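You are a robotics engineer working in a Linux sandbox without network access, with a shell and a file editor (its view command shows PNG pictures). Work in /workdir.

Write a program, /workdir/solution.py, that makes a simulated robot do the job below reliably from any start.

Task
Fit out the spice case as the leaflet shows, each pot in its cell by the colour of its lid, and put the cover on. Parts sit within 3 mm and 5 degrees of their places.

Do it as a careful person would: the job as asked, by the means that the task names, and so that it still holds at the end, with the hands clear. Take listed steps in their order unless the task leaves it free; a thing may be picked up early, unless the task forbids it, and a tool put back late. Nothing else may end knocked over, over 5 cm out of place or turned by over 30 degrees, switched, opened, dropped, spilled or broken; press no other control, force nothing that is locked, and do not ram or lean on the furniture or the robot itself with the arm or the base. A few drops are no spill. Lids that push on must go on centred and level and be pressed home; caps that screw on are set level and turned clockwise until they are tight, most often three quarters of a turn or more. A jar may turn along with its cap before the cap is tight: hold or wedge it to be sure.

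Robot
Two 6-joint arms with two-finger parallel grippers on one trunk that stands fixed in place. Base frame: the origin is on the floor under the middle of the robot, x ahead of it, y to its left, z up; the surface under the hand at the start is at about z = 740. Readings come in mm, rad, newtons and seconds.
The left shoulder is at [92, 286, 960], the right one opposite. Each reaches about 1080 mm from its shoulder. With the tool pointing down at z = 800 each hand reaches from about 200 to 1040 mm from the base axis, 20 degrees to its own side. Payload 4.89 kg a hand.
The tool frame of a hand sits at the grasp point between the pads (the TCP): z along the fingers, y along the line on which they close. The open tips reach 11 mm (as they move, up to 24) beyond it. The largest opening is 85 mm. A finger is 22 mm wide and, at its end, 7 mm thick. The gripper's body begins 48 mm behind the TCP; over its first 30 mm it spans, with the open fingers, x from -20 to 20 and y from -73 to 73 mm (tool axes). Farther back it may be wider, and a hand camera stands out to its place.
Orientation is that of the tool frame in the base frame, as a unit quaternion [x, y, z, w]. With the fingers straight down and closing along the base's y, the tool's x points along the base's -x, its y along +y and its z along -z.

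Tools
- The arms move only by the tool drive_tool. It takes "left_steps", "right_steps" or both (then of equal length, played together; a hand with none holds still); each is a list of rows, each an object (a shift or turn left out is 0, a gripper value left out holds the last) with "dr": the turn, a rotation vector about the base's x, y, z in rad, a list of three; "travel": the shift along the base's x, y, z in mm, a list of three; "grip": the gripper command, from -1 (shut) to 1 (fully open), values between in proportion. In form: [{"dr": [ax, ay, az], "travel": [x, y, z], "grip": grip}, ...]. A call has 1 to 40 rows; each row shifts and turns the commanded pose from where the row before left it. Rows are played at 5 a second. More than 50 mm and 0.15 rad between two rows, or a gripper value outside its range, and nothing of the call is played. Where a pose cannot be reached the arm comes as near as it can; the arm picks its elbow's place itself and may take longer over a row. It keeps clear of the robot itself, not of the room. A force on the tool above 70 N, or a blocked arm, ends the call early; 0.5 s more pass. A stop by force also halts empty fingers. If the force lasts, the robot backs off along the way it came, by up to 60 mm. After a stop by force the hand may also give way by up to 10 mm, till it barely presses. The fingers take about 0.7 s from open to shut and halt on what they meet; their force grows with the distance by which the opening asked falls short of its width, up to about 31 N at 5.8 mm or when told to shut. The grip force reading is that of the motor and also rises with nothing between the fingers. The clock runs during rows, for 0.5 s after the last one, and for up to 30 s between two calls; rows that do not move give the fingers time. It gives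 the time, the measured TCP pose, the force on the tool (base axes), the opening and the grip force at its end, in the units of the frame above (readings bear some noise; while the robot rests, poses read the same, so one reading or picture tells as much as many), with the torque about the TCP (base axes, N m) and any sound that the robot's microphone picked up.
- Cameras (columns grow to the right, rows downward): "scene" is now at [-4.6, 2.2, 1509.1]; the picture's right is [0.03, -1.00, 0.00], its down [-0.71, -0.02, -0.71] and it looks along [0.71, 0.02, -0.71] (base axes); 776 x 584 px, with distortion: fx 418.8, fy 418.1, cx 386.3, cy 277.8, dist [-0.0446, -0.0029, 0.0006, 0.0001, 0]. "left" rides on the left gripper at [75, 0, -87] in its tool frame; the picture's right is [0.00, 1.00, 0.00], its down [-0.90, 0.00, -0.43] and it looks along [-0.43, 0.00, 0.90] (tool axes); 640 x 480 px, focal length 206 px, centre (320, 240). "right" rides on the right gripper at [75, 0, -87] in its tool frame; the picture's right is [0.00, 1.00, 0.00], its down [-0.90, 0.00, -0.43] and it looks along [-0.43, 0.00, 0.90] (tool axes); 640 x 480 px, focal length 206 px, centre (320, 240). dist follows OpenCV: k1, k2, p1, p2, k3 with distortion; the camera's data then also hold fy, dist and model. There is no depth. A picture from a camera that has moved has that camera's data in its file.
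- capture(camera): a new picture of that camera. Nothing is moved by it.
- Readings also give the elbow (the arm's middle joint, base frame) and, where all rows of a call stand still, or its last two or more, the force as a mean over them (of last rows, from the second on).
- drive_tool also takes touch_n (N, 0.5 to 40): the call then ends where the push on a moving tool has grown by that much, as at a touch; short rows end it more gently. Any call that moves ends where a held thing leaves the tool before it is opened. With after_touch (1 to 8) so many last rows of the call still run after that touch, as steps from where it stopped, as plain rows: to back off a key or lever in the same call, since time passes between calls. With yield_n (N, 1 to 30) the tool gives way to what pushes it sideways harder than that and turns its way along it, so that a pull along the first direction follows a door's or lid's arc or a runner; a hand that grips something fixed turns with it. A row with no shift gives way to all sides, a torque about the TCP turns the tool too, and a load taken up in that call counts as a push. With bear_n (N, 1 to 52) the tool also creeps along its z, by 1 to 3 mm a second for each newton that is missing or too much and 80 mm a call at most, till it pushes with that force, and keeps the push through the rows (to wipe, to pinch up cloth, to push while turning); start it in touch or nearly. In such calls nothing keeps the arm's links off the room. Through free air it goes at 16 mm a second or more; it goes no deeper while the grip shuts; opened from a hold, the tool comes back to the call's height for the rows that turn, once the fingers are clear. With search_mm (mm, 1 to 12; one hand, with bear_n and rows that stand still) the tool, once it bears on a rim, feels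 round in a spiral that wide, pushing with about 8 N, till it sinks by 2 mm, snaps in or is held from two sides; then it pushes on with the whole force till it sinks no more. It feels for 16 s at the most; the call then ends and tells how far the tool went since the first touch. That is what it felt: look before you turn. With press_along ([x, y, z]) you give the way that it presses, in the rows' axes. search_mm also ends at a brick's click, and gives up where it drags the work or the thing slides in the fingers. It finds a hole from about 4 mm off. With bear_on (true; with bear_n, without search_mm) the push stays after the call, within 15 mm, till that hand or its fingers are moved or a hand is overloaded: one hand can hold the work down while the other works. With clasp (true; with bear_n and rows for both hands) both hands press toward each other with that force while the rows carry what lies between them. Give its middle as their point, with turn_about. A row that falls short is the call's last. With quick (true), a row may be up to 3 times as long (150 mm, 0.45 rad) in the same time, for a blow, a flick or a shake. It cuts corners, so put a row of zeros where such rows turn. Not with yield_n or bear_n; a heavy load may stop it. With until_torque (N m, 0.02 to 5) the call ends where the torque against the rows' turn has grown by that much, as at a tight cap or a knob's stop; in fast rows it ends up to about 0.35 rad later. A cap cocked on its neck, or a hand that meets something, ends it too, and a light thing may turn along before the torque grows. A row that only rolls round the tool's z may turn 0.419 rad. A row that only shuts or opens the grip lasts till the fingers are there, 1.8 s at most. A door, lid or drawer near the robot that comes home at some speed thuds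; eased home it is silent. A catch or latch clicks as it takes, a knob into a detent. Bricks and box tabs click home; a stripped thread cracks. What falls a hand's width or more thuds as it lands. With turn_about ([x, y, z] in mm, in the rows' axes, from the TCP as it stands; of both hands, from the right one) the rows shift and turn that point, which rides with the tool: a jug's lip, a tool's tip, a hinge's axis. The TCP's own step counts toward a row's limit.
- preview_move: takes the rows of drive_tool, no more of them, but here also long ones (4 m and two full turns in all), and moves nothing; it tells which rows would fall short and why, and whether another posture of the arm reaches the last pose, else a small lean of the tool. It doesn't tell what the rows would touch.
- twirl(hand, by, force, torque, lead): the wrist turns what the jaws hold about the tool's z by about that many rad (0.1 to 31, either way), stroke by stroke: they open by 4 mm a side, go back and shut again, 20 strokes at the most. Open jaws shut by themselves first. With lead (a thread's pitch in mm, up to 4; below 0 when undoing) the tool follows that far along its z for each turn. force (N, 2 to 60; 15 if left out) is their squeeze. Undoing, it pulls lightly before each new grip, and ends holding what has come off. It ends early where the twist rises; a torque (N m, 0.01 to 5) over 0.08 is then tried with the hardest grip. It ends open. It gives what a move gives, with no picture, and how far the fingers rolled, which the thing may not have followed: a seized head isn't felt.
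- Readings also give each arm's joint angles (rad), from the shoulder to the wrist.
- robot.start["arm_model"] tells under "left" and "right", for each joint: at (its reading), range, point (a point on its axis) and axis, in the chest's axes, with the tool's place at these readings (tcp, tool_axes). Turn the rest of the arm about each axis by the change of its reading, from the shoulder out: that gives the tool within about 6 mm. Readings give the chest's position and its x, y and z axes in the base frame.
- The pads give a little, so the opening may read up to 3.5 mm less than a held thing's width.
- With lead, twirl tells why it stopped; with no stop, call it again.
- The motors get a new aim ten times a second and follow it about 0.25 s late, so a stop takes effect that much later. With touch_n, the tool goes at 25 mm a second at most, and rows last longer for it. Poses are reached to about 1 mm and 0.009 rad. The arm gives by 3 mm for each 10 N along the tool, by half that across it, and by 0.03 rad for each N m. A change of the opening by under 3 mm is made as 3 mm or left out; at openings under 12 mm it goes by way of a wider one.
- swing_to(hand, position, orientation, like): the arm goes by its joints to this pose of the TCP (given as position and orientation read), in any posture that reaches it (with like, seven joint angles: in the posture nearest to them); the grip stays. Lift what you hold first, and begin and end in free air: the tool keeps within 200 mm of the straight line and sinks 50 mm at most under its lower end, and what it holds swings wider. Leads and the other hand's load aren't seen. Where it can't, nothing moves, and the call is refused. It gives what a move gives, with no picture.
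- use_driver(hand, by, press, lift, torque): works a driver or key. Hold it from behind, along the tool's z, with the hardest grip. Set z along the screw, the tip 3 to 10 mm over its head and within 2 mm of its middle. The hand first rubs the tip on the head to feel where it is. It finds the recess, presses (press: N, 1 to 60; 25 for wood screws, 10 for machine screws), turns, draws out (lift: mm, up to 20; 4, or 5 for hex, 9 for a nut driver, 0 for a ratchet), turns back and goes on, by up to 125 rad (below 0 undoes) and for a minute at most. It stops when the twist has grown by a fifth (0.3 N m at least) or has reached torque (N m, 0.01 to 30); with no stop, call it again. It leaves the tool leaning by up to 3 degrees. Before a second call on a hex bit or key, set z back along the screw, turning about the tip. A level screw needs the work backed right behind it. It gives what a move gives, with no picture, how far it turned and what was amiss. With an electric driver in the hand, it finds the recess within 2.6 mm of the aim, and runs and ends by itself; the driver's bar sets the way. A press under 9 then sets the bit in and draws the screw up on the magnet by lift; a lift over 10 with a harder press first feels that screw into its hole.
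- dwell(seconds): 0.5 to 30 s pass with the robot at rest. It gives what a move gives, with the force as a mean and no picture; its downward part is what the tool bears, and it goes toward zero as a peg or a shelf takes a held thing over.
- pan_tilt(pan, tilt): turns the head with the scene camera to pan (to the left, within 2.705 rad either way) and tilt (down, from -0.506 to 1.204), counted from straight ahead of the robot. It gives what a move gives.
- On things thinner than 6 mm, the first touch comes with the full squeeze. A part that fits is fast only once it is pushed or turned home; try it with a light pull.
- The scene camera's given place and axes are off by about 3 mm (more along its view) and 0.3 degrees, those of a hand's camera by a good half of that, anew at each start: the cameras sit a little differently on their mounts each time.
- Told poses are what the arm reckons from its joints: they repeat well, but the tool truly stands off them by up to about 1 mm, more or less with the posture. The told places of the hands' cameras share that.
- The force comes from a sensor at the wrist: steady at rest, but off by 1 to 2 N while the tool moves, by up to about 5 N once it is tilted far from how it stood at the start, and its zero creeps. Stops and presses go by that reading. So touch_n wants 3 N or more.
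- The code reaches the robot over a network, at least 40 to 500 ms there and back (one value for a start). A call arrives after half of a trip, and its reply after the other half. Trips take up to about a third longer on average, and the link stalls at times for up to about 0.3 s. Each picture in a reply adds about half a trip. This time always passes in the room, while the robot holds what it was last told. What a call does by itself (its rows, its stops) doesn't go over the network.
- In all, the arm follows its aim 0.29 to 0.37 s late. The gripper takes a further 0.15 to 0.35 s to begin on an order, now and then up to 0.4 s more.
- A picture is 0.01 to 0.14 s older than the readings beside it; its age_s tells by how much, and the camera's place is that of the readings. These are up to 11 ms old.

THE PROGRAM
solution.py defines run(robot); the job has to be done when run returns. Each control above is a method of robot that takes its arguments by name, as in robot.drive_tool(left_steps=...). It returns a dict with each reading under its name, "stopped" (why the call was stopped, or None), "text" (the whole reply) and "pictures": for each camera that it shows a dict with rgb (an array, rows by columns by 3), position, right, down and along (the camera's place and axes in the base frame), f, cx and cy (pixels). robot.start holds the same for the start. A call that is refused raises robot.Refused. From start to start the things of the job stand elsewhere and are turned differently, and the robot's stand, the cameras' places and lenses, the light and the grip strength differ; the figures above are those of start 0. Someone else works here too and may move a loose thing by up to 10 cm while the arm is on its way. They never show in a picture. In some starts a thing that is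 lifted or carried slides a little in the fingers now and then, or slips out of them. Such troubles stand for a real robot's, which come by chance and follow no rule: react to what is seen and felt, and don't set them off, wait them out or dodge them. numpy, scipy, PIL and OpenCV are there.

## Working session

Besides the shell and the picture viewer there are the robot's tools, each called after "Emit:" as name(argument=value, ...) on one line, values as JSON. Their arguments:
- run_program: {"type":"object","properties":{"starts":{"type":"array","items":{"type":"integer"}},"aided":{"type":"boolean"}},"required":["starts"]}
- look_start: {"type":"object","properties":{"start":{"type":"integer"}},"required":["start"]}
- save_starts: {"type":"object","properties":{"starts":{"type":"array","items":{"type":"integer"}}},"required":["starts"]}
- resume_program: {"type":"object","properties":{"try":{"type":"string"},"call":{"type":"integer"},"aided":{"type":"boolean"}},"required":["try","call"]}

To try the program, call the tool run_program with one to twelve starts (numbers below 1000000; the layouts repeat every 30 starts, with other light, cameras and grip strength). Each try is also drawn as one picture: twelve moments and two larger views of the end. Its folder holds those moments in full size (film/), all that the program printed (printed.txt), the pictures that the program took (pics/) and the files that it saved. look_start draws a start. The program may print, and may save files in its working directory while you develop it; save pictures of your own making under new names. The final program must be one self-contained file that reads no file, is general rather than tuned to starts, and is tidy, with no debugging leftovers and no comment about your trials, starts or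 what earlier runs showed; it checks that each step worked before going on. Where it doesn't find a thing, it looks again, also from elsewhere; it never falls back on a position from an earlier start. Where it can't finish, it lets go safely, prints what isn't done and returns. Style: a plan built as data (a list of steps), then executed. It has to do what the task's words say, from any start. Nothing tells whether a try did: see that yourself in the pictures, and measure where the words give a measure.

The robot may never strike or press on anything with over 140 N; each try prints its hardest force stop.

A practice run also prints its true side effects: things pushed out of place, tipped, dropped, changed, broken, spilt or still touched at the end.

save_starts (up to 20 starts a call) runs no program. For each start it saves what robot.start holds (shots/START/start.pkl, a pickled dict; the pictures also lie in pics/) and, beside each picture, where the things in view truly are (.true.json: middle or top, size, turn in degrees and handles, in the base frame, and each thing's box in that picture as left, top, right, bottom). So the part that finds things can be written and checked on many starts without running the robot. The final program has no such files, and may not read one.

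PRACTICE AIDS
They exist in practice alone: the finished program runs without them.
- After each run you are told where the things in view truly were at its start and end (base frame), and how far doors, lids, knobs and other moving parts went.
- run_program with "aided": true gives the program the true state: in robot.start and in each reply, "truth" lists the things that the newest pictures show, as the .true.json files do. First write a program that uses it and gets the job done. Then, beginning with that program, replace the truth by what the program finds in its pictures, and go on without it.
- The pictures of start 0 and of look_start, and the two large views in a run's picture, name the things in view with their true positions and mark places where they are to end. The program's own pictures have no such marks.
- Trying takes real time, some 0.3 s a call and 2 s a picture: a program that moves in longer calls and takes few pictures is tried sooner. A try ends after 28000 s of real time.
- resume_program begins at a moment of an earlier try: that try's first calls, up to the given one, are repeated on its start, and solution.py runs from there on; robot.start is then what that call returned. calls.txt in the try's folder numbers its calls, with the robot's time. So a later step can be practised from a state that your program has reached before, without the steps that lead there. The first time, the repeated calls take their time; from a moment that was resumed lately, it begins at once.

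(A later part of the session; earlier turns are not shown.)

View /tmp/m.png

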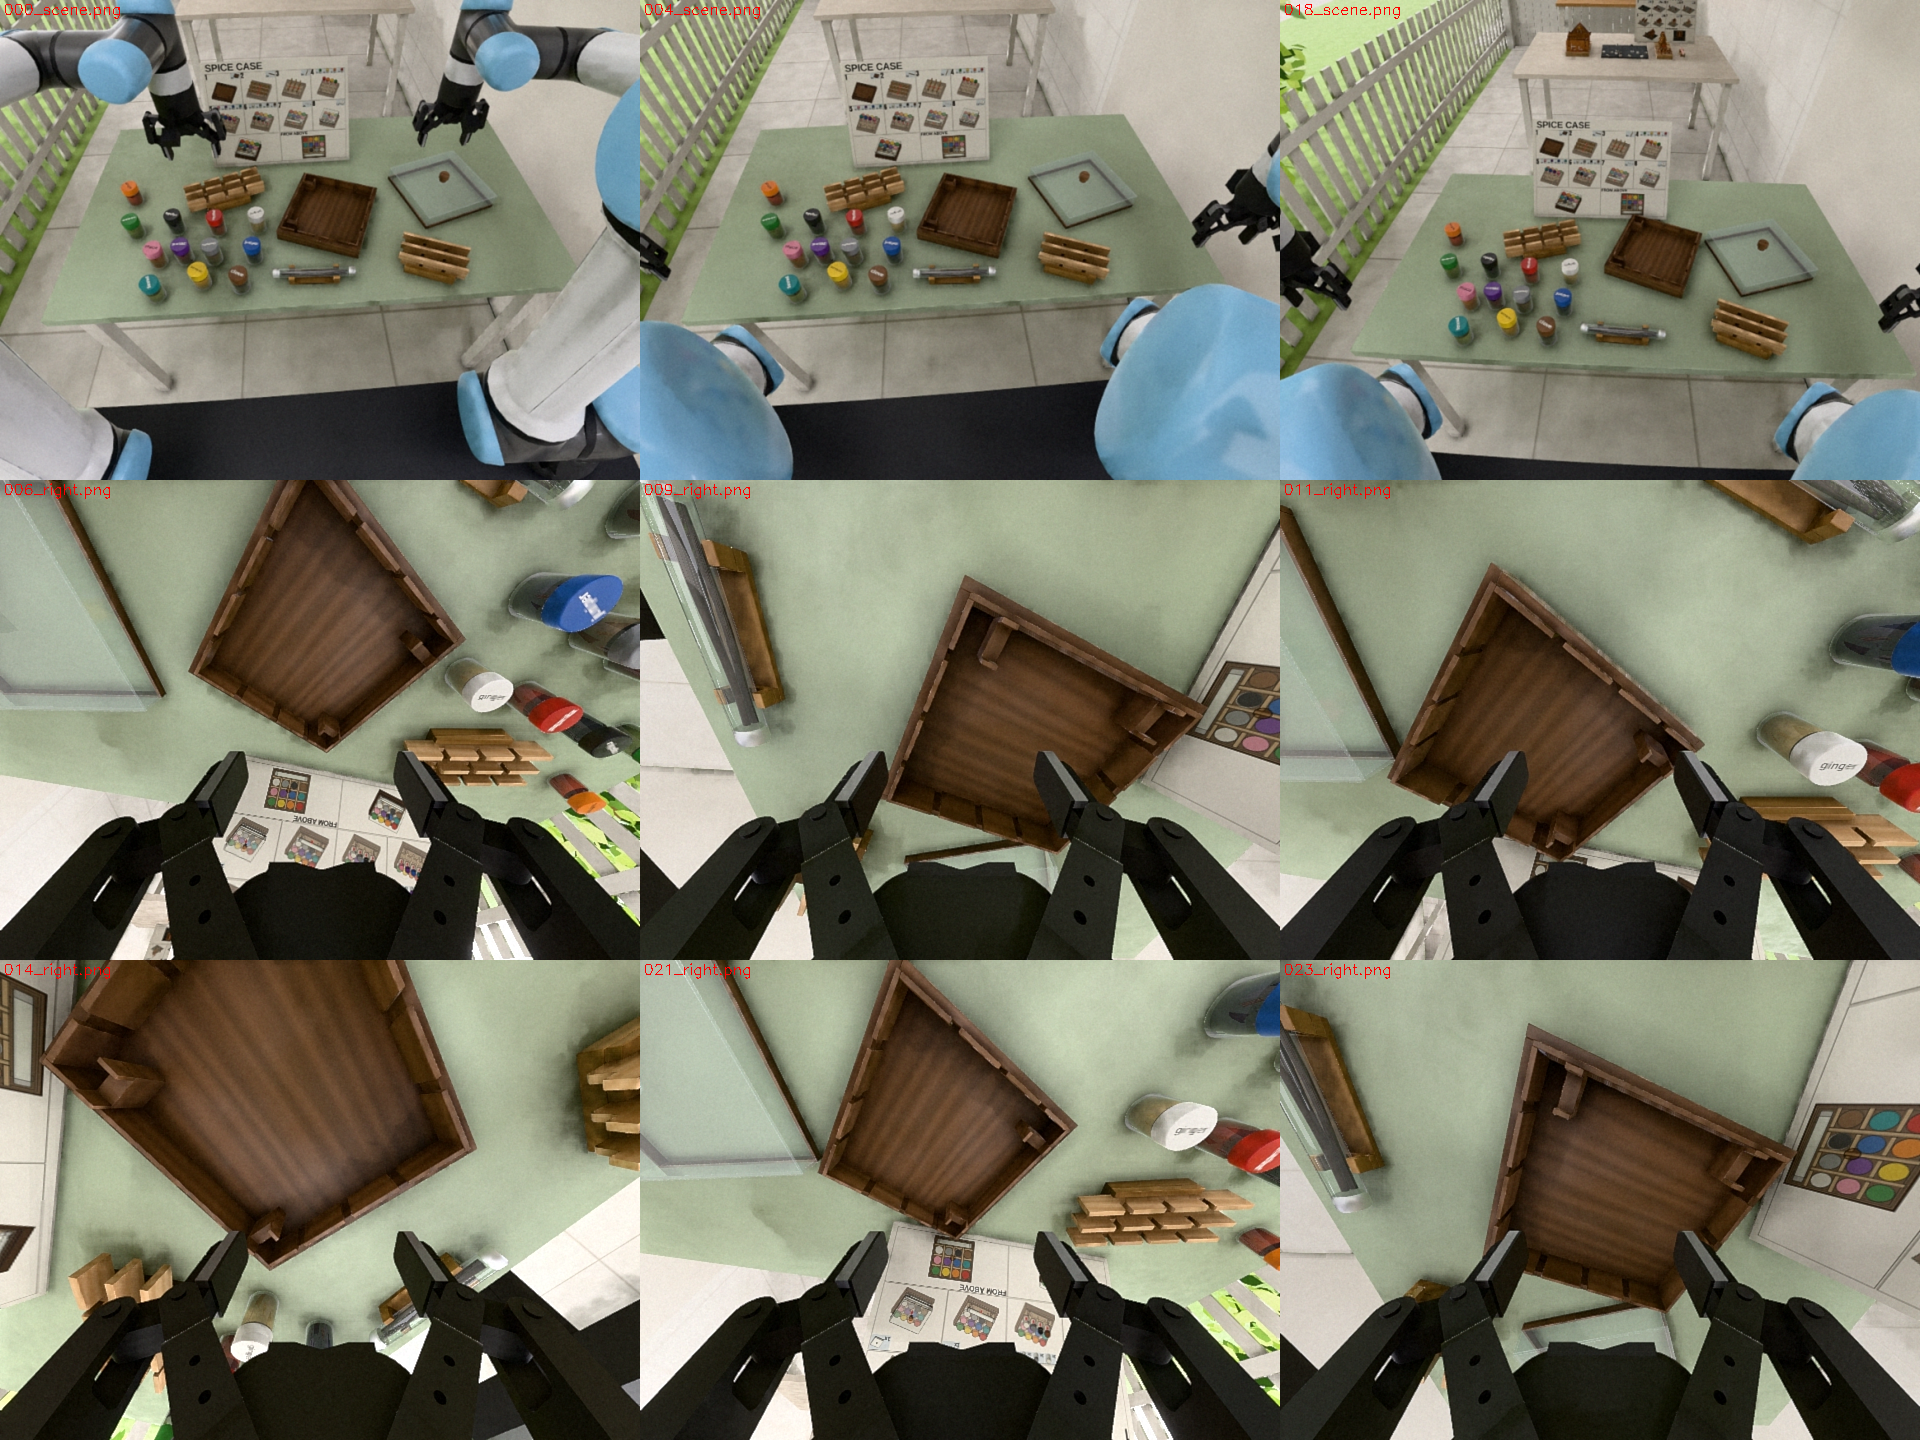

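```bash
cd /workdir && ls runs/049_start108/film; tail -12 runs/049_start108/calls.txt; ls runs/049_start108/pics | tail -12; for s in 81 83 85 87 105 106 107 108 109 120 121 122; do cmp solution.py runs/049_start$s/solution.py && echo -n "ok "; done; echo; wc solution.py; grep -nE "open\(|imread|imwrite|pickle|truth|np\.load|np\.save|debug|DEBUG" solution.py; sed -n 1,60p solution.py
```

```text
00_0s.png
01_33s.png
02_70s.png
03_116s.png
04_168s.png
05_245s.png
06_306s.png
07_425s.png
08_592s.png
09_736s.png
10_864s.png
11_990s.png
467 968.5 s drive_tool
468 970.7 s drive_tool
469 972.6 s drive_tool
470 974.5 s drive_tool
471 976.4 s drive_tool
472 978.5 s drive_tool
473 980.0 s drive_tool
474 981.9 s drive_tool
475 982.1 s capture
476 985.4 s drive_tool
477 985.6 s capture
478 989.8 s drive_tool
503_left.json
503_left.png
508_left.json
508_left.png
511_right.json
511_right.png
518_right.json
518_right.png
527_right.json
527_right.png
529_right.json
529_right.png
ok ok ok ok ok ok ok ok ok ok ok ok 
  2161  12644 105707 solution.py
"""Fit out the spice case: dividers, pots by lid colour, vanilla tube, cover.

Every part has a small solid model.  Parts are found by matching that model in the pictures,
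and are measured again in the hand, together with the case, before they are felt into place.
Lengths are in mm, angles in degrees, poses are 4 x 4 matrices in the base frame.
"""
from collections import Counter
from contextlib import suppress
from copy import copy
from dataclasses import dataclass, replace
from functools import cache
from itertools import cycle, dropwhile, islice, product

import cv2
import numpy as np
from numpy.linalg import inv, norm
from scipy.spatial.transform import Rotation


# ---------------------------------------------------------------- geometry

def pose(x=0.0, y=0.0, z=0.0, yaw=0.0, pitch=0.0, roll=0.0):
    matrix = np.eye(4)
    matrix[:3, :3] = Rotation.from_euler("ZYX", [yaw, pitch, roll], degrees=True).as_matrix()
    matrix[:3, 3] = x, y, z
    return matrix


def apply(matrix, points):
    return np.asarray(points, float) @ matrix[:3, :3].T + matrix[:3, 3]


def shifted(matrix, x=0.0, y=0.0, z=0.0):
    moved = matrix.copy()
    moved[:3, 3] += x, y, z
    return moved


def nudge(step, pivot=(0, 0, 0)):
    """The motion given by three shifts and a rotation vector (rad) about a pivot."""
    matrix = np.eye(4)
    matrix[:3, :3] = Rotation.from_rotvec(step[3:6]).as_matrix()
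    matrix[:3, 3] = step[:3] + np.asarray(pivot) - matrix[:3, :3] @ pivot
    return matrix


def turned(matrix, pivot, yaw=0.0, pitch=0.0, roll=0.0):
    """A pose turned about its own axes through a pivot."""
    return matrix @ pose(*pivot, yaw, pitch, roll) @ pose(*np.negative(pivot))


def wrap(angle, period=360.0):
    return (angle + period / 2) % period - period / 2


def yaw_of(matrix):
    return np.degrees(np.arctan2(matrix[1, 0], matrix[0, 0]))


def slant_of(matrix):
```

View /workdir/runs/049_start108/film.png

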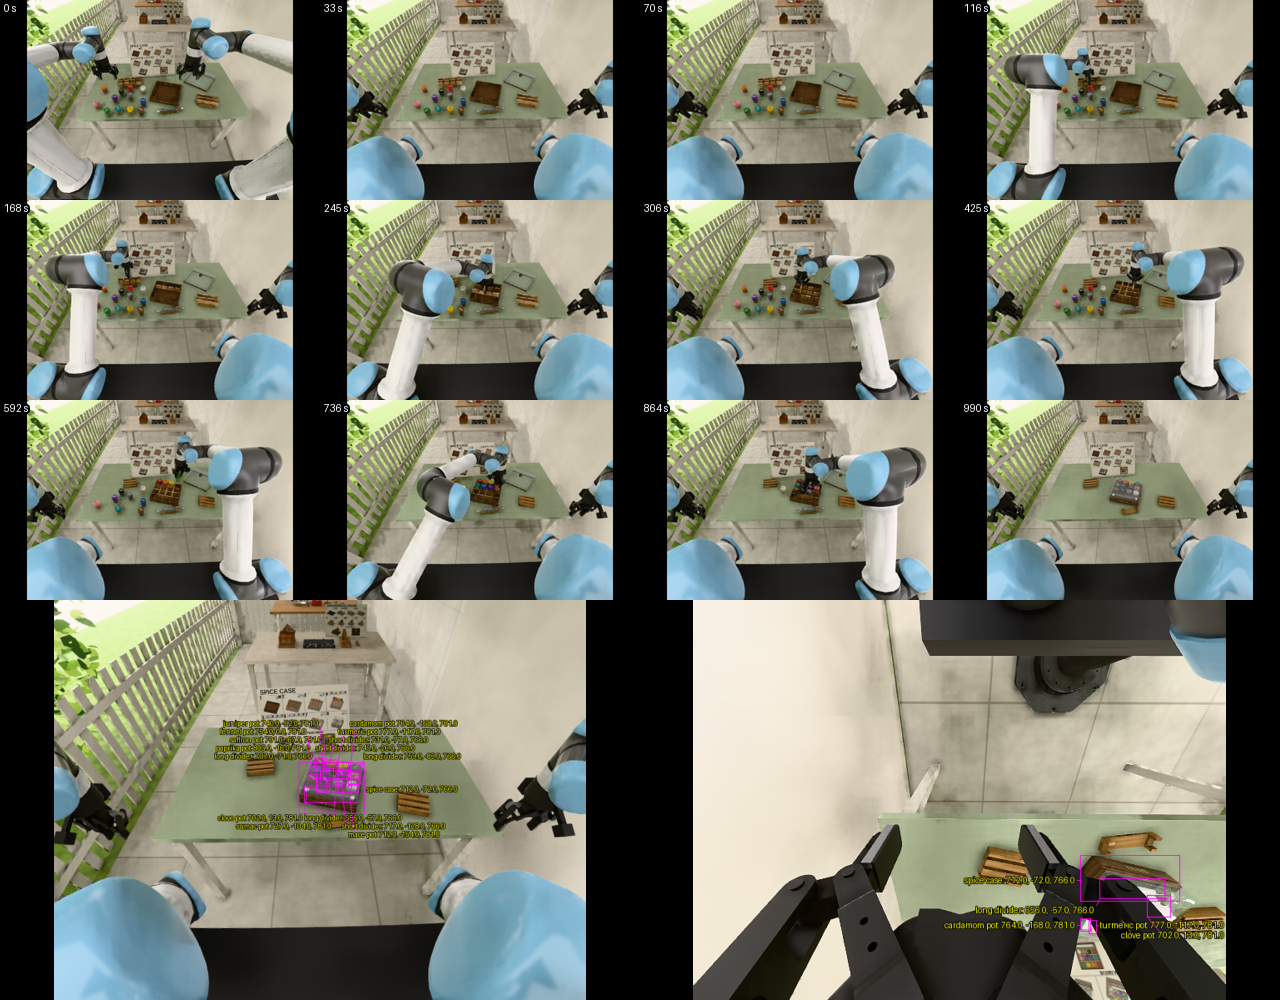

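View /workdir/runs/049_start122/film.png

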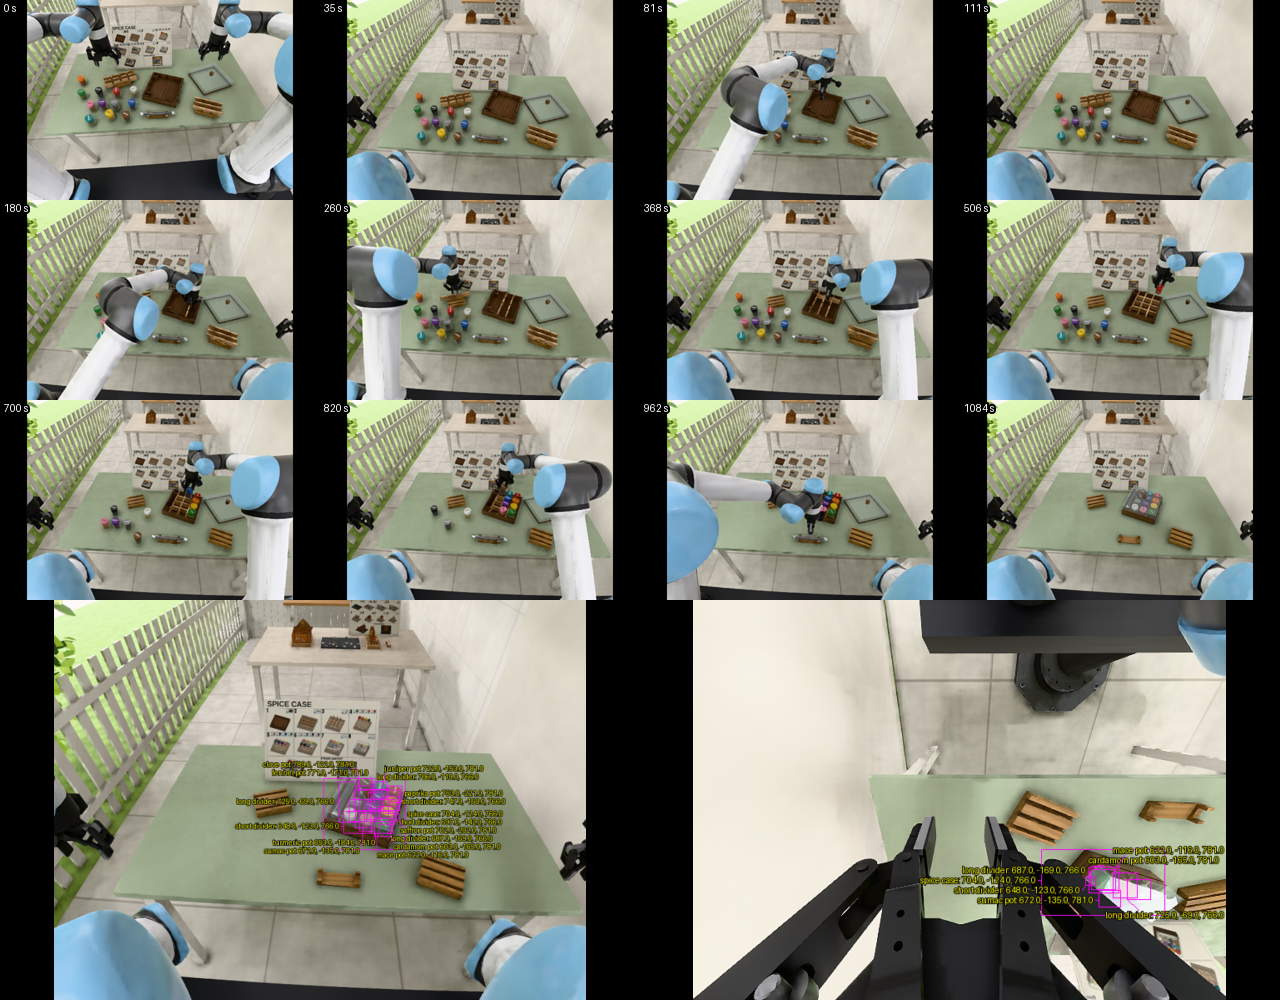

